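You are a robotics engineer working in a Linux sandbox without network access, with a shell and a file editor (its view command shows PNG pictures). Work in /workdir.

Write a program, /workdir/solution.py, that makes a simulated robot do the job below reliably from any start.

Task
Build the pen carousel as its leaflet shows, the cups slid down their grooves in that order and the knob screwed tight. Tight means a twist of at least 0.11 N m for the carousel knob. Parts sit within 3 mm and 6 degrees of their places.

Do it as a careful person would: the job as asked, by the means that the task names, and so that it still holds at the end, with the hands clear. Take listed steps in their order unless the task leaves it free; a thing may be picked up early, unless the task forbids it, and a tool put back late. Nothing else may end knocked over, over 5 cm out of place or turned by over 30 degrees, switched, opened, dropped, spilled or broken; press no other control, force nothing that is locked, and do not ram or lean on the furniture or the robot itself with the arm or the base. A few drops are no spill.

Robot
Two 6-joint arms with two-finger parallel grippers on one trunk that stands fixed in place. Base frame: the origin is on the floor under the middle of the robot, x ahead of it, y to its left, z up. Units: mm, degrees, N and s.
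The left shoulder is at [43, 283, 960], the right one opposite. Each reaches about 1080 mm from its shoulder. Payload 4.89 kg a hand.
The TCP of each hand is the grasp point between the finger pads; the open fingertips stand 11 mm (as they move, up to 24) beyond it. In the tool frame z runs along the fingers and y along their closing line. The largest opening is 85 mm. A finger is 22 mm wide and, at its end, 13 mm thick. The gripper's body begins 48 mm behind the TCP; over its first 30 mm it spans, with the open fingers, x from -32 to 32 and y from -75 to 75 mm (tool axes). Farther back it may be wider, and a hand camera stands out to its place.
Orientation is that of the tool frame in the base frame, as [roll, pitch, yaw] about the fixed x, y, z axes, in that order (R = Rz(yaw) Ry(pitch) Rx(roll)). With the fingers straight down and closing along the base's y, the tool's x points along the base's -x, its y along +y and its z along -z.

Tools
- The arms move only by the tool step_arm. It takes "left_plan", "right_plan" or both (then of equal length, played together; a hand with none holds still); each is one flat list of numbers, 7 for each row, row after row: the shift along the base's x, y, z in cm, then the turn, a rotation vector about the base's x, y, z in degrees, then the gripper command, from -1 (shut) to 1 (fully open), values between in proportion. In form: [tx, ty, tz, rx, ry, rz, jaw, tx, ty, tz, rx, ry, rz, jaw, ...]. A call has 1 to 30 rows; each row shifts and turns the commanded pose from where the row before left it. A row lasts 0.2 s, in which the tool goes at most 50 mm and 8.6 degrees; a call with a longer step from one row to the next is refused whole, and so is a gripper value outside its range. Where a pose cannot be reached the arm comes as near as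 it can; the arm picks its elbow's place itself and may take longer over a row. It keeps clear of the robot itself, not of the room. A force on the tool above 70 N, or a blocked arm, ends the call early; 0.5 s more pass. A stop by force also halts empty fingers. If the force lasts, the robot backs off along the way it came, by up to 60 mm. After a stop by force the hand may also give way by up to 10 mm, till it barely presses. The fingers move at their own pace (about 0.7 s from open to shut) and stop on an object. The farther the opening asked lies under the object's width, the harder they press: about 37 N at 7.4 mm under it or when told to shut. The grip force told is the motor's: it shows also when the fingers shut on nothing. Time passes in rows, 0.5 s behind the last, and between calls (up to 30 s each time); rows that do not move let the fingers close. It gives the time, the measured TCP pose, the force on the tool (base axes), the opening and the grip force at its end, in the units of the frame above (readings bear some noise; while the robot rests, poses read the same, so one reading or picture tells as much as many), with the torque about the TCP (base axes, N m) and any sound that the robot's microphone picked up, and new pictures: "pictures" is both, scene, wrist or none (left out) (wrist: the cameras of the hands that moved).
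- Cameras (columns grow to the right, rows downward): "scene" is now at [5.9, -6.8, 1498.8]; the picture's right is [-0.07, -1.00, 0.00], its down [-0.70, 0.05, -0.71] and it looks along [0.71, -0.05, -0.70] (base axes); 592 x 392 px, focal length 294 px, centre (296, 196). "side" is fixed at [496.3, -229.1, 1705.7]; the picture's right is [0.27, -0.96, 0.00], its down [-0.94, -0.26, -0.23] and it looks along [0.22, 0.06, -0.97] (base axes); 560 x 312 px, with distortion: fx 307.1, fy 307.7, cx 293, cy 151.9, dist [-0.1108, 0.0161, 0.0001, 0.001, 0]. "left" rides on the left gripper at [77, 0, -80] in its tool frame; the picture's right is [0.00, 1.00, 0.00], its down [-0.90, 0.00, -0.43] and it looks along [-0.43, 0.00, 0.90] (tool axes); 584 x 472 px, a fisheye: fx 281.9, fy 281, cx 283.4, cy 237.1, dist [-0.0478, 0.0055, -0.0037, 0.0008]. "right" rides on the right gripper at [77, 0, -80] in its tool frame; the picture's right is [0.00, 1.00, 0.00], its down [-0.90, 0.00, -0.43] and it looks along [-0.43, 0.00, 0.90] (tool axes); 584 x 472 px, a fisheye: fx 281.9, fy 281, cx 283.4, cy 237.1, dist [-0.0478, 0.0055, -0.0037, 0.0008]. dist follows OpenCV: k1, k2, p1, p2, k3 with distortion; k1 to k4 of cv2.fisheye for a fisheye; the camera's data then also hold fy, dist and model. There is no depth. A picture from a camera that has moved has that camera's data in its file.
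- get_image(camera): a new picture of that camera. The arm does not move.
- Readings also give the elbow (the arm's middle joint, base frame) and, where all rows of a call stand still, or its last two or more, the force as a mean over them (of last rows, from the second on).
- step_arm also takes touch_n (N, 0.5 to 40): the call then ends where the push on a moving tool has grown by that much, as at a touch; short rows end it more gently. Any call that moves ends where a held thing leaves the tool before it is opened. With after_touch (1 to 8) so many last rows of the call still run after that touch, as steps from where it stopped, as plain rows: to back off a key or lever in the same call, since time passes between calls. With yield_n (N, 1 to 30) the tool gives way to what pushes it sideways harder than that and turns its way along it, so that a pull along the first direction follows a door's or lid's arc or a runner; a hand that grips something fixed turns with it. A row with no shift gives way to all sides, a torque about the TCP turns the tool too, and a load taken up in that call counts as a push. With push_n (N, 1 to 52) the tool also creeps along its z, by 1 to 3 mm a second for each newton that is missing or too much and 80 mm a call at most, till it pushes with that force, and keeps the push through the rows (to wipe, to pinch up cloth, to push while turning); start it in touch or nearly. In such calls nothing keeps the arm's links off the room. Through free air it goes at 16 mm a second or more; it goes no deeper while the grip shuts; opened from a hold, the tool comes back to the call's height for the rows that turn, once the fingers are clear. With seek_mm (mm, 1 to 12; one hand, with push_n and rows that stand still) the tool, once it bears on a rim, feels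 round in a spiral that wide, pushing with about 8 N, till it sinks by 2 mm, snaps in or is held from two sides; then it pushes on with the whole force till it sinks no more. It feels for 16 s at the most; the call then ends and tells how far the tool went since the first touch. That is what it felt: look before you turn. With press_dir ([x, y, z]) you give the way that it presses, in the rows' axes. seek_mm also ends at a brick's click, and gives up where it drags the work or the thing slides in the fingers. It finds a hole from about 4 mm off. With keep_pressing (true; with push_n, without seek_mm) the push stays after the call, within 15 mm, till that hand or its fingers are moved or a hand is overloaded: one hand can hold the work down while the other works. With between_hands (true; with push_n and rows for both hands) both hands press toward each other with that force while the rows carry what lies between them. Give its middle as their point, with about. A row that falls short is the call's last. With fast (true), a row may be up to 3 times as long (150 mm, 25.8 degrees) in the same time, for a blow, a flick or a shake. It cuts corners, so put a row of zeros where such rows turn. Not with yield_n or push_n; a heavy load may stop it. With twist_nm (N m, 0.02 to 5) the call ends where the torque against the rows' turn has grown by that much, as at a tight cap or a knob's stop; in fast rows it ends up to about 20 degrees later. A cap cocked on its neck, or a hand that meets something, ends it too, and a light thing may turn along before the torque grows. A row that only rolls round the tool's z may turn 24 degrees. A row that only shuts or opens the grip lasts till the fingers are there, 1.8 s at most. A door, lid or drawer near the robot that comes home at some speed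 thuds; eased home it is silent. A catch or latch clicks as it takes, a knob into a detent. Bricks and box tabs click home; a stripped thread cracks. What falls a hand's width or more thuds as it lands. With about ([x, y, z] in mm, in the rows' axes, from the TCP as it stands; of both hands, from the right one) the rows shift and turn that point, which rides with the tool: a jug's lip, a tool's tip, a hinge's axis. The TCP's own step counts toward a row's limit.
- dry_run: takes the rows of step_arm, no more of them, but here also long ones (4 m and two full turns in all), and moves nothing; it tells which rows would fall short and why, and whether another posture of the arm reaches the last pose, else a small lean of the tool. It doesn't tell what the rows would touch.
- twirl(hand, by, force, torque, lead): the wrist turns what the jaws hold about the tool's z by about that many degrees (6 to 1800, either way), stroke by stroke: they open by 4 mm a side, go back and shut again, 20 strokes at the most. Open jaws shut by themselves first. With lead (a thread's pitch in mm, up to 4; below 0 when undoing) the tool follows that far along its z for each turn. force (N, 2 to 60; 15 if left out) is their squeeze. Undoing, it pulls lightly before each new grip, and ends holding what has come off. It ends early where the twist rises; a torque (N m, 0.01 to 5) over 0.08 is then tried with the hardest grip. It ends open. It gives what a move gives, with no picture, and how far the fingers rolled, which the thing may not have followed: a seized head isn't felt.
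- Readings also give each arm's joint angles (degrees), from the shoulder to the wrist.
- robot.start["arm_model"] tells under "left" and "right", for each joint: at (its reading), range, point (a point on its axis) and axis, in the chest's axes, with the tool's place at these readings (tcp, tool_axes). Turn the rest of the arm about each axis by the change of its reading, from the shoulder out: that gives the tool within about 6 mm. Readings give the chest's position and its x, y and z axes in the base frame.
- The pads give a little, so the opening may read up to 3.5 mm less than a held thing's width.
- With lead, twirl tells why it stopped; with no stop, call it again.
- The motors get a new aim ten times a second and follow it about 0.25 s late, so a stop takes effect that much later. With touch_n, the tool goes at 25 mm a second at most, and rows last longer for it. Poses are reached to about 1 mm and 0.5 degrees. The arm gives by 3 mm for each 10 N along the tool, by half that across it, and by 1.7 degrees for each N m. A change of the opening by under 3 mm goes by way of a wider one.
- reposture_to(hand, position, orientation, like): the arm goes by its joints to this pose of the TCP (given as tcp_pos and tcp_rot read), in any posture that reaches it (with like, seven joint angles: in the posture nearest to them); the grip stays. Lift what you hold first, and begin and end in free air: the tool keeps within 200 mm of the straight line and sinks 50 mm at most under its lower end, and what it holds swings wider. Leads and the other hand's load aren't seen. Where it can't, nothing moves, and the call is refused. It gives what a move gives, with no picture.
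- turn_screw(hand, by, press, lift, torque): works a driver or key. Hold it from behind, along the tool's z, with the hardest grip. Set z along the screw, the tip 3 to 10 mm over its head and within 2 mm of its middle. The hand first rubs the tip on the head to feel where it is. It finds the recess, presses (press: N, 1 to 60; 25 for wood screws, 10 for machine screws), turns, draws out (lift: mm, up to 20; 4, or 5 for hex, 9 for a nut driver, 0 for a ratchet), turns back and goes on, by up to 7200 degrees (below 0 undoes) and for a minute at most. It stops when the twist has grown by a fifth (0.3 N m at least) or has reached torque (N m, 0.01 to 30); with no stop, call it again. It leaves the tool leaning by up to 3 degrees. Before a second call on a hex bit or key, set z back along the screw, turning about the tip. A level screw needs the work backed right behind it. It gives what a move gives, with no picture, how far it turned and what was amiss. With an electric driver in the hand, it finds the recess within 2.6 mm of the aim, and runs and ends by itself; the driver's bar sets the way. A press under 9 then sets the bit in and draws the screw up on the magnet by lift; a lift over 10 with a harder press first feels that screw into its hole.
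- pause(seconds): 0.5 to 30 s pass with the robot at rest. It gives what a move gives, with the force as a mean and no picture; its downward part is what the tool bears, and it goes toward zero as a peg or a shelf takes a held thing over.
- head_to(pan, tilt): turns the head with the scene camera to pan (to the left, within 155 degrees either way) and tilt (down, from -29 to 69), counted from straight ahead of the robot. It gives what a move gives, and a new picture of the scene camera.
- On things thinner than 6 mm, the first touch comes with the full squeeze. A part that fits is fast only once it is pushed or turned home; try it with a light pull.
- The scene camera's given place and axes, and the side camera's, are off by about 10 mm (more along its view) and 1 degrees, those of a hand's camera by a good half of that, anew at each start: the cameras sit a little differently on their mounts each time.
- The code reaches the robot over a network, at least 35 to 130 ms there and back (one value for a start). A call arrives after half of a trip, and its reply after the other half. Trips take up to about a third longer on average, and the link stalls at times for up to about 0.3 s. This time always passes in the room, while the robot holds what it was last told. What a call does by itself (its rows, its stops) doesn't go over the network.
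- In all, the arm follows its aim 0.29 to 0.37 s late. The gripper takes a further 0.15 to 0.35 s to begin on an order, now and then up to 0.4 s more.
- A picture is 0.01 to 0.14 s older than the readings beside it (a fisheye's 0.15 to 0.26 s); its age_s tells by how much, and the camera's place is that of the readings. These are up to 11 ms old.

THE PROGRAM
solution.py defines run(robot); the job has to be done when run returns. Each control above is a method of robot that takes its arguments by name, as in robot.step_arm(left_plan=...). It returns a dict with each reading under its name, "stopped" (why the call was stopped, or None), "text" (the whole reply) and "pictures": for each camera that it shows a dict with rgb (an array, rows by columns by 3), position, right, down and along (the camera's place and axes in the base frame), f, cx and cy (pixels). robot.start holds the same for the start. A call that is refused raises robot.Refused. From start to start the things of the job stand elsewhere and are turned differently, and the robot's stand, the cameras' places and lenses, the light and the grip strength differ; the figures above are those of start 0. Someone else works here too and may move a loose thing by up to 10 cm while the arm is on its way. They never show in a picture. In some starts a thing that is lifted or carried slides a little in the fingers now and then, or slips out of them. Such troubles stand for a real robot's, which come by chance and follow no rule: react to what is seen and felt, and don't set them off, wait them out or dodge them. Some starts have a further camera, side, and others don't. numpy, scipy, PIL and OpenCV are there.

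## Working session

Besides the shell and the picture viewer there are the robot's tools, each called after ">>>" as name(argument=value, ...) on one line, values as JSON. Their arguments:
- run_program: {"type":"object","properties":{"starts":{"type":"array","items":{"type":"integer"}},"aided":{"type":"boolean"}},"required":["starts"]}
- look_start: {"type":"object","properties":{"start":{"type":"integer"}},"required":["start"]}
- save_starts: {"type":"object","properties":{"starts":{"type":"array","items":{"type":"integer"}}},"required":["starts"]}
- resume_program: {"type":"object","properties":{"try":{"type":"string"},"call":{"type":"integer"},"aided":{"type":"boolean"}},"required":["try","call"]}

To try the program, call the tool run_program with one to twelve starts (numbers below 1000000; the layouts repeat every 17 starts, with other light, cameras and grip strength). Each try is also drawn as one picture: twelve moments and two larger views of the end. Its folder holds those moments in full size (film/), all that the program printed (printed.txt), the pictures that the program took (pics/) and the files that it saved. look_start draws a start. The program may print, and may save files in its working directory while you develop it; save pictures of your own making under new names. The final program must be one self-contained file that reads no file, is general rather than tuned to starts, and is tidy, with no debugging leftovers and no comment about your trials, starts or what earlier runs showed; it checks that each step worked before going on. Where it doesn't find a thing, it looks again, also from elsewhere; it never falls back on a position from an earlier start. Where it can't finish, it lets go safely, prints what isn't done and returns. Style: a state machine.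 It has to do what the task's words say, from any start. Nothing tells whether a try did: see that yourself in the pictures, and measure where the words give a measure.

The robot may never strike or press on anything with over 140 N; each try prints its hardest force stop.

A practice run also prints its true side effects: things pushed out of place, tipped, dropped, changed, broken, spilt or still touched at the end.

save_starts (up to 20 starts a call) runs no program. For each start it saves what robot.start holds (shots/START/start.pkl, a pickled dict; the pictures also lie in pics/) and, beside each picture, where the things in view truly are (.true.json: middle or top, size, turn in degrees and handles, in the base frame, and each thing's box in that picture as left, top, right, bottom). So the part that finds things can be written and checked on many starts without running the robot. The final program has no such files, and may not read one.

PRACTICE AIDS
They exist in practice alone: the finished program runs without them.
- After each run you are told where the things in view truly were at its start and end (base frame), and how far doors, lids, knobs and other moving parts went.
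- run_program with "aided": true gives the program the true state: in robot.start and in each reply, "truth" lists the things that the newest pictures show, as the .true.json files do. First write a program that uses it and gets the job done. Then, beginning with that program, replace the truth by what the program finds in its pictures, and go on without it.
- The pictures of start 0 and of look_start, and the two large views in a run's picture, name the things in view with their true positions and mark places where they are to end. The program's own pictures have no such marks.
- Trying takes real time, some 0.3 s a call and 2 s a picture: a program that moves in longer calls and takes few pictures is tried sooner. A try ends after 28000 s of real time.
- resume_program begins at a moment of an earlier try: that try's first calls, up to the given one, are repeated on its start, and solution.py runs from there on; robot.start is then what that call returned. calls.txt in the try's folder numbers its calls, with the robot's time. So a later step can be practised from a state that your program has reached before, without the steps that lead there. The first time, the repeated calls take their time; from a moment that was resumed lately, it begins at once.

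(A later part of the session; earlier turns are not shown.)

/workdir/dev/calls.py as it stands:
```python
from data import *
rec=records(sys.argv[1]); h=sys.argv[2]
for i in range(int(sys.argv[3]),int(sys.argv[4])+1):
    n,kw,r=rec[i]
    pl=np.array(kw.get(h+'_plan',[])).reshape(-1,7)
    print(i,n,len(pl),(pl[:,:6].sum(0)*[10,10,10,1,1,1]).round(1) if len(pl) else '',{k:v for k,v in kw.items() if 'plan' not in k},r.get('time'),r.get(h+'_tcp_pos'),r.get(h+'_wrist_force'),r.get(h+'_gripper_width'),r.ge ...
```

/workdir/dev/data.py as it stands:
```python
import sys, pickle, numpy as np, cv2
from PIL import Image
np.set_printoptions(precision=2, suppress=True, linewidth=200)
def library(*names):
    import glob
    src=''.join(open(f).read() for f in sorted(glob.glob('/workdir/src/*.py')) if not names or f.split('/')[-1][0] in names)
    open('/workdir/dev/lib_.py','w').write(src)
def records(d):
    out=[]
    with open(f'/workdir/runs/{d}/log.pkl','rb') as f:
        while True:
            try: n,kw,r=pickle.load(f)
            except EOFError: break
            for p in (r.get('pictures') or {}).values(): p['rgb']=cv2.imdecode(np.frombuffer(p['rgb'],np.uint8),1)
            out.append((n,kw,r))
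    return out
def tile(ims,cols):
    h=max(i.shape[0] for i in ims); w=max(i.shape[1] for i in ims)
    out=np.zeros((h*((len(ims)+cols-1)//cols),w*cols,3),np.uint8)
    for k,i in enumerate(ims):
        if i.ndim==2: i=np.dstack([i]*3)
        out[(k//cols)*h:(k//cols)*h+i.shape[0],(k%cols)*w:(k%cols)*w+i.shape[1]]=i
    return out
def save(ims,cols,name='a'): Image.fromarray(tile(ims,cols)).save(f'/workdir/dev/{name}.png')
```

```bash
cd /workdir/dev && python3 calls.py 033_start198 right 274 281 | cut -c1-200; python3 calls.py 033_start207 right 279 286 | cut -c1-200;  python3 calls.py 033_start206 right 280 284 | cut -c1-200; echo; sed -n '/take right knob/,/screw/p' ../runs/033_start201/trace.txt | cut -c1-170; echo;  sed -n '/approach right knob/,/carry/p' ../runs/033_start203/trace.txt | cut -c1-170; echo; sed -n '/approach right ring/,/approach.*turntable/p' ../runs/033_start202/trace.txt | cut -c1-170
```

```text
274 step_arm 19 [  0.    0.  -11.3   0.    0.    0. ] {'touch_n': 2.5} 500.1 [662.3, -71.2, 905.8] [-0.2, 0.5, 1.3] 31.5 24.1 stopped in row 17 (right hand): the force on the tool changed by as mu
275 step_arm 23 [0. 0. 0. 0. 0. 0.] {'push_n': 4} 505.6 [662.5, -70.4, 902.1] [0.1, 5.8, 4.2] 31.5 24.4 
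276 step_arm 23 [  -1.3    0.5    0.    -0.     0.  -180. ] {'push_n': 4} 511.0 [662.2, -70.2, 901.5] [1.5, 4.0, 3.2] 31.5 24.0 
277 step_arm 13 [0. 0. 6. 0. 0. 0.] {'touch_n': 8} 514.4 [661.5, -70.2, 901.7] [4.7, 4.3, 2.5] 31.0 23.7 stopped in row 13 (right hand): the force on the tool changed by as mu
278 step_arm 1 [0. 0. 0. 0. 0. 0.] {} 515.4 [661.8, -69.8, 901.5] [4.2, 5.3, -1.6] 31.0 23.9 
279 pause 0  {'seconds': 0.5} 516.5 [661.7, -69.9, 901.5] [4.4, 4.8, -1.4] 31.0 23.2 
280 get_image 0  {'camera': 'right'} None None None None None 
281 twirl 0  {'hand': 'right', 'by': 720, 'lead': 1.25, 'force': 15, 'torque': 0.2} 571.3 [661.8, -69.7, 900.0] [0.3, -0.1, 0.7] 47.2 0.1 
279 step_arm 19 [  0.    0.  -11.3   0.    0.    0. ] {'touch_n': 2.5} 468.1 [730.1, -59.9, 903.8] [0.3, 0.4, 0.0] 32.1 30.7 stopped in row 19 (right hand): the force on the tool changed by as mu
280 step_arm 23 [  0.3  -1.2   0.   -0.   -0.  129.8] {'push_n': 4} 473.5 [729.6, -59.5, 899.5] [-1.1, 5.3, 1.9] 32.1 30.0 
281 step_arm 23 [   0.4    1.8    0.     0.     0.  -180. ] {'push_n': 4} 478.8 [727.7, -60.0, 899.9] [-9.2, -0.7, 4.1] 31.8 30.4 
282 step_arm 13 [0. 0. 6. 0. 0. 0.] {'touch_n': 8} 482.2 [727.6, -60.8, 899.5] [-6.3, -3.1, 1.9] 31.8 30.7 stopped in row 13 (right hand): the force on the tool changed by as mu
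283 step_arm 1 [0. 0. 0. 0. 0. 0.] {} 483.1 [727.8, -60.7, 899.6] [-6.1, -3.6, 1.2] 31.8 31.1 
284 pause 0  {'seconds': 0.5} 484.2 [727.9, -60.8, 899.6] [-6.2, -3.6, 1.2] 31.8 30.6 
285 get_image 0  {'camera': 'right'} None None None None None 
286 twirl 0  {'hand': 'right', 'by': 720, 'lead': 1.25, 'force': 15, 'torque': 0.2} 549.0 [728.6, -60.4, 896.3] [0.4, 0.6, 0.6] 47.3 0.1 
280 step_arm 18 [  0.    0.  -10.6   0.    0.    0. ] {'touch_n': 2.5} 477.7 [756.9, -63.0, 906.4] [2.3, 0.0, -1.2] 32.0 29.9 stopped in row 17 (right hand): the force on the tool changed by as mu
281 step_arm 23 [0. 0. 0. 0. 0. 0.] {'push_n': 4} 483.0 [756.8, -63.1, 903.1] [-0.2, -0.9, 4.2] 32.0 29.5 
282 step_arm 23 [  -0.9    0.8    0.    -0.     0.  -180. ] {'push_n': 4} 488.3 [756.4, -63.0, 902.5] [1.8, -2.9, 3.2] 32.0 28.9 
283 step_arm 13 [0. 0. 6. 0. 0. 0.] {'touch_n': 8} 491.6 [756.4, -62.9, 902.5] [2.8, -3.2, 0.6] 32.0 29.3 stopped in row 13 (right hand): the force on the tool changed by as mu
284 step_arm 1 [0. 0. 0. 0. 0. 0.] {} 492.5 [756.0, -62.8, 902.6] [5.8, -1.7, -2.2] 32.0 30.0 

[250 t=425] take right knob
   # 251 step_arm 5  [602.5, 39.7, 758.3] F [0.4, 0.3, 0.8] M [0.0, 0.0, 0.02] 
[256 t=434] carry right knob
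   load True [0.52 0.9 ] at [-0.38  0.18 28.58] step [ 0.61 -1.12  2.49  0.57  0.57 -0.  ] w 31.2 
   vantage load at [697. -61. 902.] goal [743. -62. 869.] from [603.  41. 729.]
   track foot True [0.79 0.47] [742.4  -62.3  730.83]  
[263 t=445] mate right knob
   load True [0.51 0.9 ] at [-0.44  0.11 28.58] step [ 1.37 -1.25  2.94  0.4   0.11 -0.01] w 31.2 
   track foot True [0.81 0.46] [742.44 -62.3  730.75]  
   # 271 step_arm 2.5 STOP [742.2, -63.0, 907.5] F [-1.1, 1.1, 0.1] M [0.0, -0.01, 0.0] depth 1.5
   # 274 step_arm 8  [741.4, -63.1, 911.6] F [-0.2, -0.8, -0.5] M [0.01, 0.03, -0.02] depth -2.6
   load True [0.52 0.89] at [-0.75  0.13 28.52] step [ 1.11 -1.17  3.01  0.8   0.89  0.01] w 31.2 
   track foot True [0.8  0.46] [742.32 -62.4  730.86]  
   # 282 step_arm 2.5  [741.8, -61.5, 903.6] F [0.5, -0.4, 0.6] M [-0.03, -0.01, 0.02] depth 5.4
   # 285 step_arm 8 STOP [742.7, -62.1, 902.2] F [1.1, 0.3, -0.9] M [-0.12, 0.05, 0.0] depth 6.8
   load True [0.52 0.85] at [-0.29  0.18 28.27] step [-0.98  1.03  1.25  0.38  0.22 -0.01] w 31.2 
[288 t=505] screw right knob

[256 t=431] approach right knob
   track knob True [0.73 0.94] [694.74 115.36 730.28]  
[262 t=440] take right knob
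   # 263 step_arm 5  [695.4, 115.4, 758.4] F [-0.4, 0.1, 0.7] M [0.02, -0.01, -0.01] 
take: the fingers did not close on the knob
[266 t=447] recover right knob
[268 t=450] seek right ['knob']
   track knob False [ 0.14 -1.  ] [694.74 115.36 730.28]  
   locate knob True [748.35  57.85 730.08] tilt 0  
   plan right knob mounts=True cost 21 lean 0->0 roll 94->97 from [748.  58. 730.] to [ 750. -197.  870.] cpu 0.7
[270 t=451] approach right knob
   track knob True [0.78 0.94] [748.08  57.7  730.22]  
[275 t=461] take right knob
   # 276 step_arm 5  [748.7, 57.6, 757.1] F [-0.3, -0.5, -0.5] M [0.03, 0.07, 0.02] 
[279 t=468] carry right knob

[84 t=156] approach right ring
   track ring True [0.77 0.87] [718.91 -61.16 730.02]  
[90 t=169] take right ring
   # 91 step_arm 5  [718.7, -60.5, 754.3] F [-0.6, -0.4, 0.4] M [-0.04, 0.02, 0.01] 
[95 t=177] carry right ring
carry: stopped in row 2 (right hand): the held thing left the tool; the commanded pose is now the measured one
[97 t=183] recover right ring
[99 t=186] seek right ['ring']
   seated ring False [0.77 0.87] [-0.24 -0.14 -4.08  0.09 -0.16  0.  ]
   track ring False [-0.05 -1.  ] [762.79 -32.42 762.22]  
   locate ring True [779.27 -23.58 729.95] tilt 0  
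   plan right ring mounts=True cost 30 lean 0->0 roll 116->107 from [779. -24. 730.] to [ 827. -129.  746.] cpu 1.1
[101 t=187] approach right ring
   track ring True [0.75 0.87] [779.25 -23.81 730.03]  
[105 t=192] take right ring
   # 106 step_arm 5  [779.4, -23.4, 753.8] F [0.0, 0.2, -0.1] M [-0.04, -0.02, -0.02] 
[108 t=198] carry right ring
   load True [0.65 0.93] at [-0.51  0.16 24.1 ] step [-0.22 -0.38 -0.16 -0.62 -0.43  0.01] w 42.1 
   vantage load at [827. -82. 901.] goal [ 827. -129.  746.] from [779. -24. 730.]
   track foot True [0.7  0.76] [ 827.84 -128.54  729.64]  
[115 t=208] mate right ring
   # 116 ['heard: thud']
mate: stopped in row 2 (right hand): the held thing left the tool; the commanded pose is now the measured one
[117 t=211] recover right ring
[119 t=214] seek right ['ring']
   seated ring True [0.7  0.89] [-0.03  0.24 -1.13 -0.26 -0.15 -0.01]
The ring is in its place.
   plan left turntable mounts=True cost 85 lean 22->22 roll 94->145 from [907. 150. 730.] to [ 828. -129.  754.] cpu 0.9
[121 t=215] approach right turntable
```

```bash
cd /workdir && cp -r src dev/src_backup_033
```

```text
(no output)
```

>>> run_program(starts=[209,210,211,212,213,214,215,216,217,218,219,220])

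```text
start 209: the program ran to its end; ended at 647 s after 265 calls; force stops 0; side effects: none; picture: runs/034_start209/film.png
truly, at the start (base frame, mm): carousel foot middle [765.0, -78.0, 805.0], turned -105.0 degrees; bearing ring middle [619.0, 23.0, 734.0], turned 37.0 degrees; carousel turntable middle [782.0, 121.0, 786.0], turned -98.0 degrees; red pen cup middle [791.0, -388.0, 780.0], turned 141.0 degrees; yellow pen cup middle [898.0, -248.0, 774.0], turned 34.0 degrees; teal pen cup middle [790.0, -264.0, 768.0], turned -155.0 degrees; blue pen cup middle [683.0, -212.0, 762.0], turned 177.0 degrees; carousel knob middle [592.0, 219.0, 743.0], turned 59.0 degrees; teal washi tape roll middle [670.0, 300.0, 742.0], turned -90.0 degrees; yellow washi tape roll middle [780.0, 305.0, 737.0], turned -90.0 degrees
truly, at the end (base frame, mm): carousel foot middle [765.0, -78.0, 805.0], turned -106.0 degrees; bearing ring middle [765.0, -78.0, 750.0], turned 44.0 degrees; carousel turntable middle [766.0, -78.0, 811.0], turned -120.0 degrees; red pen cup middle [790.0, -37.0, 810.0], turned 60.0 degrees; yellow pen cup middle [724.0, -54.0, 804.0], turned 150.0 degrees; teal pen cup middle [740.0, -120.0, 798.0], turned -122.0 degrees; blue pen cup middle [808.0, -103.0, 792.0], turned -31.0 degrees; carousel knob middle [765.0, -78.0, 881.0], turned 30.0 degrees; tape spindle middle [730.0, 570.0, 783.0], turned -90.0 degrees; tape stand middle [710.0, 430.0, 761.0], turned -90.0 degrees; teal washi tape roll middle [670.0, 300.0, 742.0], turned -90.0 degrees
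built 7 t 646.9

start 210: the program ran to its end; ended at 808 s after 386 calls; force stops 0; side effects: none; picture: runs/034_start210/film.png
truly, at the start (base frame, mm): carousel foot middle [842.0, -115.0, 805.0], turned -90.0 degrees; bearing ring middle [726.0, 42.0, 734.0], turned 86.0 degrees; carousel turntable middle [918.0, 68.0, 786.0], turned -85.0 degrees; red pen cup middle [791.0, -375.0, 780.0], turned 133.0 degrees; yellow pen cup middle [712.0, -117.0, 774.0], turned -172.0 degrees; teal pen cup middle [895.0, -256.0, 768.0], turned -159.0 degrees; blue pen cup middle [800.0, -254.0, 762.0], turned -111.0 degrees; carousel knob middle [797.0, 118.0, 743.0], turned 96.0 degrees; teal washi tape roll middle [770.0, 250.0, 742.0], turned -90.0 degrees; tape stand middle [810.0, 380.0, 761.0], turned -90.0 degrees; yellow washi tape roll middle [880.0, 255.0, 737.0], turned -90.0 degrees; tape spindle middle [830.0, 520.0, 783.0], turned -90.0 degrees; pink washi tape roll middle [960.0, 340.0, 737.0], turned -90.0 degrees; blue washi tape roll middle [960.0, 425.0, 740.0], turned -90.0 degrees
truly, at the end (base frame, mm): carousel foot middle [827.0, -137.0, 805.0], turned -107.0 degrees; bearing ring middle [827.0, -136.0, 750.0], turned 57.0 degrees; carousel turntable middle [828.0, -136.0, 811.0], turned -90.0 degrees; red pen cup middle [827.0, -88.0, 810.0], turned 91.0 degrees; yellow pen cup middle [779.0, -137.0, 804.0], turned -179.0 degrees; teal pen cup middle [828.0, -184.0, 798.0], turned -90.0 degrees; blue pen cup middle [876.0, -136.0, 792.0], turned 0.0 degrees; carousel knob middle [827.0, -137.0, 881.0], turned 75.0 degrees
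built 7 t 808.0

start 211: the program ran to its end; ended at 674 s after 296 calls; force stops 0; side effects: none; picture: runs/034_start211/film.png
truly, at the start (base frame, mm): carousel foot middle [742.0, -74.0, 805.0], turned -91.0 degrees; bearing ring middle [849.0, -10.0, 734.0], turned 91.0 degrees; carousel turntable middle [795.0, 143.0, 786.0], turned 64.0 degrees; red pen cup middle [823.0, -341.0, 780.0], turned -112.0 degrees; yellow pen cup middle [718.0, -216.0, 774.0], turned -9.0 degrees; teal pen cup middle [889.0, -159.0, 768.0], turned 133.0 degrees; blue pen cup middle [612.0, -5.0, 762.0], turned 83.0 degrees; carousel knob middle [641.0, 213.0, 743.0], turned -39.0 degrees; teal washi tape roll middle [670.0, 300.0, 742.0], turned -90.0 degrees; yellow washi tape roll middle [780.0, 305.0, 737.0], turned -90.0 degrees; tape stand middle [710.0, 430.0, 761.0], turned -90.0 degrees
truly, at the end (base frame, mm): carousel foot middle [741.0, -73.0, 805.0], turned -97.0 degrees; bearing ring middle [741.0, -73.0, 750.0], turned 83.0 degrees; carousel turntable middle [742.0, -73.0, 811.0], turned 58.0 degrees; red pen cup middle [783.0, -98.0, 810.0], turned -32.0 degrees; yellow pen cup middle [767.0, -32.0, 804.0], turned 58.0 degrees; teal pen cup middle [701.0, -48.0, 798.0], turned 148.0 degrees; blue pen cup middle [716.0, -114.0, 792.0], turned -122.0 degrees; carousel knob middle [741.0, -73.0, 881.0], turned -66.0 degrees; tape spindle middle [730.0, 570.0, 783.0], turned -90.0 degrees; tape stand middle [710.0, 430.0, 761.0], turned -90.0 degrees; teal washi tape roll middle [670.0, 300.0, 742.0], turned -90.0 degrees
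built 7 t 673.8

start 212: the program ran to its end; ended at 721 s after 306 calls; force stops 0; side effects: none; picture: runs/034_start212/film.png
truly, at the start (base frame, mm): carousel foot middle [839.0, -121.0, 805.0], turned 56.0 degrees; bearing ring middle [636.0, -55.0, 734.0], turned 85.0 degrees; carousel turntable middle [841.0, 130.0, 786.0], turned -180.0 degrees; red pen cup middle [800.0, -279.0, 780.0], turned -41.0 degrees; yellow pen cup middle [664.0, -208.0, 774.0], turned -49.0 degrees; teal pen cup middle [900.0, -453.0, 768.0], turned 68.0 degrees; blue pen cup middle [744.0, -417.0, 762.0], turned -102.0 degrees; carousel knob middle [625.0, 52.0, 743.0], turned 110.0 degrees; teal washi tape roll middle [670.0, 250.0, 742.0], turned -90.0 degrees; yellow washi tape roll middle [780.0, 255.0, 737.0], turned -90.0 degrees
truly, at the end (base frame, mm): carousel foot middle [814.0, -107.0, 805.0], turned 42.0 degrees; bearing ring middle [814.0, -107.0, 750.0], turned 60.0 degrees; carousel turntable middle [814.0, -108.0, 811.0], turned -164.0 degrees; red pen cup middle [827.0, -154.0, 810.0], turned -74.0 degrees; yellow pen cup middle [860.0, -94.0, 804.0], turned 16.0 degrees; teal pen cup middle [802.0, -61.0, 798.0], turned 106.0 degrees; blue pen cup middle [768.0, -121.0, 792.0], turned -164.0 degrees; carousel knob middle [814.0, -107.0, 881.0], turned 84.0 degrees; tape spindle middle [730.0, 520.0, 783.0], turned -90.0 degrees; tape stand middle [710.0, 380.0, 761.0], turned -90.0 degrees
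built 7 t 721.3

start 213: the program ran to its end; ended at 737 s after 327 calls; force stops 0; side effects: none; picture: runs/034_start213/film.png
truly, at the start (base frame, mm): carousel foot middle [749.0, -46.0, 805.0], turned -80.0 degrees; bearing ring middle [628.0, 76.0, 734.0], turned -78.0 degrees; carousel turntable middle [798.0, 149.0, 786.0], turned -96.0 degrees; red pen cup middle [881.0, -9.0, 780.0], turned -48.0 degrees; yellow pen cup middle [787.0, -333.0, 774.0], turned 29.0 degrees; teal pen cup middle [655.0, -261.0, 768.0], turned -99.0 degrees; blue pen cup middle [835.0, -217.0, 762.0], turned 79.0 degrees; carousel knob middle [665.0, 211.0, 743.0], turned -113.0 degrees; teal washi tape roll middle [670.0, 300.0, 742.0], turned -90.0 degrees; yellow washi tape roll middle [780.0, 305.0, 737.0], turned -90.0 degrees; tape stand middle [710.0, 430.0, 761.0], turned -90.0 degrees
truly, at the end (base frame, mm): carousel foot middle [749.0, -46.0, 805.0], turned -81.0 degrees; bearing ring middle [749.0, -45.0, 750.0], turned -106.0 degrees; carousel turntable middle [748.0, -45.0, 811.0], turned -113.0 degrees; red pen cup middle [793.0, -64.0, 810.0], turned -23.0 degrees; yellow pen cup middle [768.0, 0.0, 804.0], turned 67.0 degrees; teal pen cup middle [704.0, -26.0, 798.0], turned 157.0 degrees; blue pen cup middle [729.0, -89.0, 792.0], turned -113.0 degrees; carousel knob middle [749.0, -46.0, 881.0], turned -134.0 degrees; tape spindle middle [730.0, 570.0, 783.0], turned -90.0 degrees; tape stand middle [710.0, 430.0, 761.0], turned -90.0 degrees; teal washi tape roll middle [670.0, 300.0, 742.0], turned -90.0 degrees
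built 7 t 736.9

start 214: the program ran to its end; ended at 720 s after 352 calls; force stops 0; side effects: none; picture: runs/034_start214/film.png
truly, at the start (base frame, mm): carousel foot middle [845.0, -143.0, 805.0], turned -67.0 degrees; bearing ring middle [637.0, 21.0, 734.0], turned 153.0 degrees; carousel turntable middle [782.0, 84.0, 786.0], turned -74.0 degrees; red pen cup middle [837.0, -307.0, 780.0], turned -60.0 degrees; yellow pen cup middle [627.0, 129.0, 774.0], turned 10.0 degrees; teal pen cup middle [674.0, -198.0, 768.0], turned 72.0 degrees; blue pen cup middle [691.0, -302.0, 762.0], turned 156.0 degrees; carousel knob middle [640.0, 223.0, 743.0], turned -158.0 degrees; teal washi tape roll middle [670.0, 300.0, 742.0], turned -90.0 degrees; yellow washi tape roll middle [780.0, 305.0, 737.0], turned -90.0 degrees
truly, at the end (base frame, mm): carousel foot middle [828.0, -141.0, 805.0], turned -70.0 degrees; bearing ring middle [828.0, -141.0, 750.0], turned 144.0 degrees; carousel turntable middle [828.0, -141.0, 811.0], turned -138.0 degrees; red pen cup middle [860.0, -177.0, 810.0], turned -48.0 degrees; yellow pen cup middle [864.0, -109.0, 804.0], turned 42.0 degrees; teal pen cup middle [796.0, -105.0, 798.0], turned 132.0 degrees; blue pen cup middle [793.0, -174.0, 792.0], turned -138.0 degrees; carousel knob middle [828.0, -141.0, 881.0], turned 170.0 degrees; tape spindle middle [730.0, 570.0, 783.0], turned -90.0 degrees; tape stand middle [710.0, 430.0, 761.0], turned -90.0 degrees; teal washi tape roll middle [670.0, 300.0, 742.0], turned -90.0 degrees
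built 7 t 720.0

start 215: the program ran to its end; ended at 684 s after 291 calls; force stops 0; side effects: none; picture: runs/034_start215/film.png
truly, at the start (base frame, mm): carousel foot middle [662.0, -70.0, 805.0], turned 33.0 degrees; bearing ring middle [717.0, -249.0, 734.0], turned -177.0 degrees; carousel turntable middle [813.0, 151.0, 786.0], turned -158.0 degrees; red pen cup middle [829.0, -117.0, 780.0], turned -110.0 degrees; yellow pen cup middle [903.0, -224.0, 774.0], turned 104.0 degrees; teal pen cup middle [805.0, -310.0, 768.0], turned -131.0 degrees; blue pen cup middle [641.0, -254.0, 762.0], turned 120.0 degrees; carousel knob middle [665.0, 179.0, 743.0], turned -122.0 degrees; teal washi tape roll middle [670.0, 300.0, 742.0], turned -90.0 degrees; yellow washi tape roll middle [780.0, 305.0, 737.0], turned -90.0 degrees; tape stand middle [710.0, 430.0, 761.0], turned -90.0 degrees; pink washi tape roll middle [860.0, 390.0, 737.0], turned -90.0 degrees; blue washi tape roll middle [860.0, 475.0, 740.0], turned -90.0 degrees; tape spindle middle [730.0, 570.0, 783.0], turned -90.0 degrees; tape stand leaflet middle [1039.0, 430.0, 863.0], turned -90.0 degrees; spindle cap middle [850.0, 560.0, 739.0], turned -90.0 degrees
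truly, at the end (base frame, mm): carousel foot middle [662.0, -70.0, 805.0], turned 24.0 degrees; bearing ring middle [662.0, -70.0, 750.0], turned 138.0 degrees; carousel turntable middle [662.0, -70.0, 811.0], turned 172.0 degrees; red pen cup middle [656.0, -118.0, 810.0], turned -98.0 degrees; yellow pen cup middle [710.0, -77.0, 804.0], turned -8.0 degrees; teal pen cup middle [669.0, -22.0, 798.0], turned 82.0 degrees; blue pen cup middle [614.0, -63.0, 792.0], turned 173.0 degrees; carousel knob middle [662.0, -70.0, 881.0], turned -146.0 degrees; tape spindle middle [730.0, 570.0, 783.0], turned -90.0 degrees; tape stand middle [710.0, 430.0, 761.0], turned -90.0 degrees; teal washi tape roll middle [670.0, 300.0, 742.0], turned -90.0 degrees
built 7 t 683.5

start 216: the program ran to its end; ended at 894 s after 404 calls; force stops 0; side effects: none; picture: runs/034_start216/film.png
truly, at the start (base frame, mm): carousel foot middle [730.0, -60.0, 805.0], turned -90.0 degrees; bearing ring middle [906.0, -113.0, 734.0], turned -145.0 degrees; carousel turntable middle [841.0, 122.0, 786.0], turned -91.0 degrees; red pen cup middle [652.0, -367.0, 780.0], turned 61.0 degrees; yellow pen cup middle [660.0, -226.0, 774.0], turned -62.0 degrees; teal pen cup middle [855.0, -203.0, 768.0], turned -77.0 degrees; blue pen cup middle [737.0, -398.0, 762.0], turned 8.0 degrees; carousel knob middle [625.0, 6.0, 743.0], turned 180.0 degrees; teal washi tape roll middle [670.0, 300.0, 742.0], turned -90.0 degrees; yellow washi tape roll middle [780.0, 305.0, 737.0], turned -90.0 degrees
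truly, at the end (base frame, mm): carousel foot middle [729.0, -60.0, 805.0], turned -95.0 degrees; bearing ring middle [729.0, -60.0, 750.0], turned -155.0 degrees; carousel turntable middle [730.0, -61.0, 811.0], turned -109.0 degrees; red pen cup middle [745.0, -15.0, 810.0], turned 71.0 degrees; yellow pen cup middle [684.0, -44.0, 804.0], turned 160.0 degrees; teal pen cup middle [714.0, -107.0, 798.0], turned -109.0 degrees; blue pen cup middle [776.0, -77.0, 792.0], turned -19.0 degrees; carousel knob middle [729.0, -60.0, 881.0], turned 146.0 degrees; tape spindle middle [730.0, 570.0, 783.0], turned -90.0 degrees; tape stand middle [710.0, 430.0, 761.0], turned -90.0 degrees; teal washi tape roll middle [670.0, 300.0, 742.0], turned -90.0 degrees
built 7 t 893.5

start 217: the program ran to its end; ended at 665 s after 284 calls; force stops 0; side effects: none; picture: runs/034_start217/film.png
truly, at the start (base frame, mm): carousel foot middle [790.0, -99.0, 805.0], turned 63.0 degrees; bearing ring middle [952.0, -19.0, 734.0], turned -2.0 degrees; carousel turntable middle [874.0, 106.0, 786.0], turned 177.0 degrees; red pen cup middle [851.0, -259.0, 780.0], turned 66.0 degrees; yellow pen cup middle [735.0, -391.0, 774.0], turned 110.0 degrees; teal pen cup middle [934.0, -356.0, 768.0], turned -83.0 degrees; blue pen cup middle [827.0, -346.0, 762.0], turned 80.0 degrees; carousel knob middle [738.0, 128.0, 743.0], turned 104.0 degrees; teal washi tape roll middle [720.0, 300.0, 742.0], turned -90.0 degrees; yellow washi tape roll middle [830.0, 305.0, 737.0], turned -90.0 degrees
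truly, at the end (base frame, mm): carousel foot middle [790.0, -99.0, 805.0], turned 62.0 degrees; bearing ring middle [790.0, -99.0, 750.0], turned -14.0 degrees; carousel turntable middle [790.0, -98.0, 811.0], turned 180.0 degrees; red pen cup middle [791.0, -50.0, 810.0], turned 90.0 degrees; yellow pen cup middle [742.0, -97.0, 804.0], turned 180.0 degrees; teal pen cup middle [789.0, -146.0, 798.0], turned -90.0 degrees; blue pen cup middle [839.0, -99.0, 792.0], turned -2.0 degrees; carousel knob middle [790.0, -99.0, 881.0], turned 94.0 degrees; tape spindle middle [780.0, 570.0, 783.0], turned -90.0 degrees; tape stand middle [760.0, 430.0, 761.0], turned -90.0 degrees
built 7 t 665.1

start 218: the program ran to its end; ended at 650 s after 279 calls; force stops 0; side effects: none; picture: runs/034_start218/film.png
truly, at the start (base frame, mm): carousel foot middle [743.0, -62.0, 805.0], turned 2.0 degrees; bearing ring middle [665.0, 204.0, 734.0], turned -91.0 degrees; carousel turntable middle [815.0, 135.0, 786.0], turned -70.0 degrees; red pen cup middle [895.0, -30.0, 780.0], turned 17.0 degrees; yellow pen cup middle [737.0, -224.0, 774.0], turned 43.0 degrees; teal pen cup middle [878.0, -159.0, 768.0], turned -161.0 degrees; blue pen cup middle [721.0, -306.0, 762.0], turned -7.0 degrees; carousel knob middle [603.0, 41.0, 743.0], turned 115.0 degrees; teal washi tape roll middle [670.0, 300.0, 742.0], turned -90.0 degrees; yellow washi tape roll middle [780.0, 305.0, 737.0], turned -90.0 degrees
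truly, at the end (base frame, mm): carousel foot middle [743.0, -62.0, 805.0], turned -2.0 degrees; bearing ring middle [742.0, -62.0, 750.0], turned -110.0 degrees; carousel turntable middle [743.0, -62.0, 811.0], turned -94.0 degrees; red pen cup middle [791.0, -65.0, 810.0], turned -4.0 degrees; yellow pen cup middle [746.0, -14.0, 804.0], turned 86.0 degrees; teal pen cup middle [694.0, -59.0, 798.0], turned 177.0 degrees; blue pen cup middle [740.0, -110.0, 792.0], turned -94.0 degrees; carousel knob middle [743.0, -62.0, 881.0], turned 99.0 degrees; tape spindle middle [730.0, 570.0, 783.0], turned -90.0 degrees; tape stand middle [710.0, 430.0, 761.0], turned -90.0 degrees; teal washi tape roll middle [670.0, 300.0, 742.0], turned -90.0 degrees
built 7 t 650.0

start 219: the program ran to its end; ended at 763 s after 367 calls; force stops 0; side effects: none; picture: runs/034_start219/film.png
truly, at the start (base frame, mm): carousel foot middle [889.0, -59.0, 805.0], turned 93.0 degrees; bearing ring middle [719.0, -61.0, 734.0], turned 63.0 degrees; carousel turntable middle [907.0, 149.0, 786.0], turned -75.0 degrees; red pen cup middle [991.0, -202.0, 780.0], turned 123.0 degrees; yellow pen cup middle [739.0, 39.0, 774.0], turned 69.0 degrees; teal pen cup middle [780.0, -186.0, 768.0], turned 33.0 degrees; blue pen cup middle [746.0, -331.0, 762.0], turned 108.0 degrees; carousel knob middle [750.0, 109.0, 743.0], turned -175.0 degrees; teal washi tape roll middle [770.0, 300.0, 742.0], turned -90.0 degrees
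truly, at the end (base frame, mm): carousel foot middle [827.0, -129.0, 805.0], turned 81.0 degrees; bearing ring middle [828.0, -129.0, 750.0], turned 45.0 degrees; carousel turntable middle [828.0, -129.0, 811.0], turned -57.0 degrees; red pen cup middle [801.0, -89.0, 810.0], turned 123.0 degrees; yellow pen cup middle [787.0, -156.0, 804.0], turned -147.0 degrees; teal pen cup middle [855.0, -170.0, 798.0], turned -56.0 degrees; blue pen cup middle [868.0, -103.0, 792.0], turned 33.0 degrees; carousel knob middle [827.0, -129.0, 881.0], turned 155.0 degrees
built 7 t 763.3

start 220: the program ran to its end; ended at 682 s after 300 calls; force stops 0; side effects: none; picture: runs/034_start220/film.png
truly, at the start (base frame, mm): carousel foot middle [749.0, -197.0, 805.0], turned -95.0 degrees; bearing ring middle [922.0, -201.0, 734.0], turned 134.0 degrees; carousel turntable middle [846.0, 67.0, 786.0], turned 3.0 degrees; red pen cup middle [781.0, -416.0, 780.0], turned 122.0 degrees; yellow pen cup middle [912.0, -308.0, 774.0], turned -6.0 degrees; teal pen cup middle [670.0, 2.0, 768.0], turned 81.0 degrees; blue pen cup middle [692.0, -325.0, 762.0], turned -59.0 degrees; carousel knob middle [695.0, 115.0, 743.0], turned 147.0 degrees; teal washi tape roll middle [720.0, 200.0, 742.0], turned -90.0 degrees; tape stand middle [760.0, 330.0, 761.0], turned -90.0 degrees; yellow washi tape roll middle [830.0, 205.0, 737.0], turned -90.0 degrees
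truly, at the end (base frame, mm): carousel foot middle [749.0, -198.0, 805.0], turned -96.0 degrees; bearing ring middle [749.0, -198.0, 750.0], turned 114.0 degrees; carousel turntable middle [749.0, -198.0, 811.0], turned 0.0 degrees; red pen cup middle [749.0, -150.0, 810.0], turned 90.0 degrees; yellow pen cup middle [701.0, -198.0, 804.0], turned -180.0 degrees; teal pen cup middle [748.0, -246.0, 798.0], turned -91.0 degrees; blue pen cup middle [798.0, -198.0, 792.0], turned 0.0 degrees; carousel knob middle [749.0, -198.0, 881.0], turned 138.0 degrees; tape spindle middle [780.0, 470.0, 783.0], turned -90.0 degrees
built 7 t 681.6
```

```bash
cd /workdir && cat build.sh && wc -l src/*.py && python3 dev/judge.py 034 | grep -v vantage | grep -v mounts=True | head -150
```

```text
#!/bin/bash
# build.sh [final]: joins src/*.py (and the dev harness) into solution.py
cd /workdir
if [ "$1" = final ]; then cat src/*.py > solution.py; else cat src/*.py dev/harness.py dev/extra.py > solution.py 2>/dev/null; fi
python3 -m pyflakes solution.py 2>/dev/null | grep -v "imported but unused\|redefinition"
python3 -m py_compile solution.py && wc -l solution.py
  266 src/a_geometry.py
  152 src/b_shapes.py
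  278 src/c_vision.py
  206 src/d_arm.py
  282 src/e_table.py
  342 src/f_plan.py
  423 src/g_job.py
 1949 total
== 034_start209 END t=647 calls 
   44 The ring is not where it was.
   probes ring:8.8 turn:7.0 red:6.6 yell:7.0 teal:7.9 blue:6.3 knob:6.3 examine 0
== 034_start210 END t=808 calls 
   0 plan right foot mounts=False cost 21 lean 0->0 roll -88->-86 from [ 842. -115.  729.] to [ 828. -140.  729.] cpu 1.3
   124 plan left yellow cup mounts=False cost 18 lean 0->0 roll -141->21 from [ 709. -117.  729.] to [735.  16. 729.] cpu 0.5
   334 seated blue cup False [0.82 0.54] [-0.35 -0.47 -2.52 -0.1   1.72  0.51]
   probes ring:7.6 turn:7.0 red:-0.3,1.6,1.9,1.3,1.5,1.4,-2.6,-2.5,-2.5,1.0,-0.5,5.9 yell:6.2 teal:6.3 blue:6.2 knob:5.8 examine 2
== 034_start211 END t=674 calls 
   73 The turntable is not where it was.
   probes ring:7.9 turn:7.5 red:7.0 yell:6.7 teal:6.7 blue:6.7 knob:5.0 examine 3
== 034_start212 END t=721 calls 
   0 plan right foot mounts=False cost 21 lean 0->0 roll 48->46 from [ 838. -121.  730.] to [ 816. -104.  730.] cpu 0.8
   probes ring:7.0 turn:7.3 red:7.8 yell:5.9 teal:6.6 blue:4.9 knob:4.9 examine 4
== 034_start213 END t=737 calls 
   0 plan right red cup mounts=False cost 52 lean 12->12 roll 25->89 from [883. -11. 730.] to [ 747. -224.  730.] cpu 1.1
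   55 carry: stopped in row 7 (right hand): the held thing left the tool; the commanded pose is now the measured one
   59 plan right red cup mounts=False cost 19 lean 0->0 roll -148->-5 from [858. -67. 730.] to [ 744. -224.  730.] cpu 0.3
   194 carry: stopped in row 3 (right hand): the held thing left the tool; the commanded pose is now the measured one
   197 seated yellow cup False [0.8  0.81] [ 0.04  0.01  3.09 -0.09  0.22  0.52]
   probes ring:7.8 turn:7.2 red:6.1 yell:5.6 teal:6.6 blue:5.7 knob:6.5 examine 2
== 034_start214 END t=720 calls 
   0 plan right foot mounts=False cost 21 lean 0->0 roll -41->-41 from [ 846. -143.  730.] to [ 828. -140.  730.] cpu 0.8
   103 carry: the turntable does not sit in the fingers as it did
   108 plan right turntable mounts=False cost 1 lean 1->1 roll 81->53 from [692.  -2. 877.] to [780.  88. 730.] cpu 0.2
   116 seated turntable False [0.75 0.61] [-0.1  -0.15 -0.46 -0.03  0.05  0.  ]
   177 carry: the yellow cup does not sit in the fingers as it did
   184 plan right yellow cup mounts=False cost 2 lean 0->1 roll 32->22 from [876. -93. 818.] to [770.  30. 730.] cpu 0.5
   229 The teal cup is not where it was.
   probes ring:8.0 turn:6.7 red:6.5 yell:5.8 teal:5.7 blue:5.1 knob:2.4 examine 3
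== 034_start215 END t=684 calls 
   probes ring:7.8 turn:8.4 red:6.9 yell:5.8 teal:5.6 blue:6.3 knob:6.0 examine 3
== 034_start216 END t=894 calls 
   124 carry: the red cup does not sit in the fingers as it did
   131 plan right red cup mounts=False cost 7 lean 0->1 roll 55->135 from [792. -37. 808.] to [765. 113. 729.] cpu 0.4
   131 # 133 ['heard: thud']
   131 carry: stopped in row 12 (right hand): the held thing left the tool; the commanded pose is now the measured one
   155 plan left red cup mounts=False cost 30 lean 0->0 roll -9->-166 from [813.  87. 755.] to [914.  76. 760.] cpu 9.2
   185 seated red cup False [0.7  0.81] [0. 0. 0. 0. 0. 0.]
   185 plan left red cup mounts=False cost 121 lean 45->45 roll 14->158 from [915.  77. 762.] to [766. 114. 729.] cpu 3.0
   332 plan right knob mounts=False cost 66 lean 12->12 roll 152->102 from [625.   6. 729.] to [708. 100. 729.] cpu 10.1
   probes ring:7.6 turn:6.6 red:5.2 yell:6.3 teal:6.2 blue:6.0 knob:1.9 examine 7
== 034_start217 END t=665 calls 
   probes ring:8.1 turn:6.2 red:6.8 yell:7.1 teal:5.9 blue:5.9 knob:5.3 examine 4
== 034_start218 END t=650 calls 
   probes ring:6.8 turn:6.4 red:6.3 yell:7.0 teal:8.0 blue:6.0 knob:6.2 examine 1
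== 034_start219 END t=763 calls 
   0 plan right teal cup mounts=False cost 12 lean 0->0 roll 25->1 from [ 783. -185.  730.] to [ 819. -296.  730.] cpu 0.6
   63 plan right foot mounts=False cost 45 lean 12->12 roll -119->-115 from [889. -59. 730.] to [ 828. -128.  730.] cpu 0.9
   168 plan right red cup mounts=False cost 70 lean 12->12 roll 28->22 from [ 989. -199.  730.] to [814.  42. 730.] cpu 4.0
   probes ring:8.2 turn:8.2 red:7.6 yell:5.6 teal:5.1 blue:5.6 knob:2.1 examine 4
== 034_start220 END t=682 calls 
   142 plan right yellow cup mounts=False cost 24 lean 0->0 roll 86->-89 from [ 915. -309.  730.] to [ 909. -308.  730.] cpu 2.3
   probes ring:7.6 turn:7.3 red:6.9 yell:5.2 teal:5.6 blue:5.1 knob:2.4 examine 2
```

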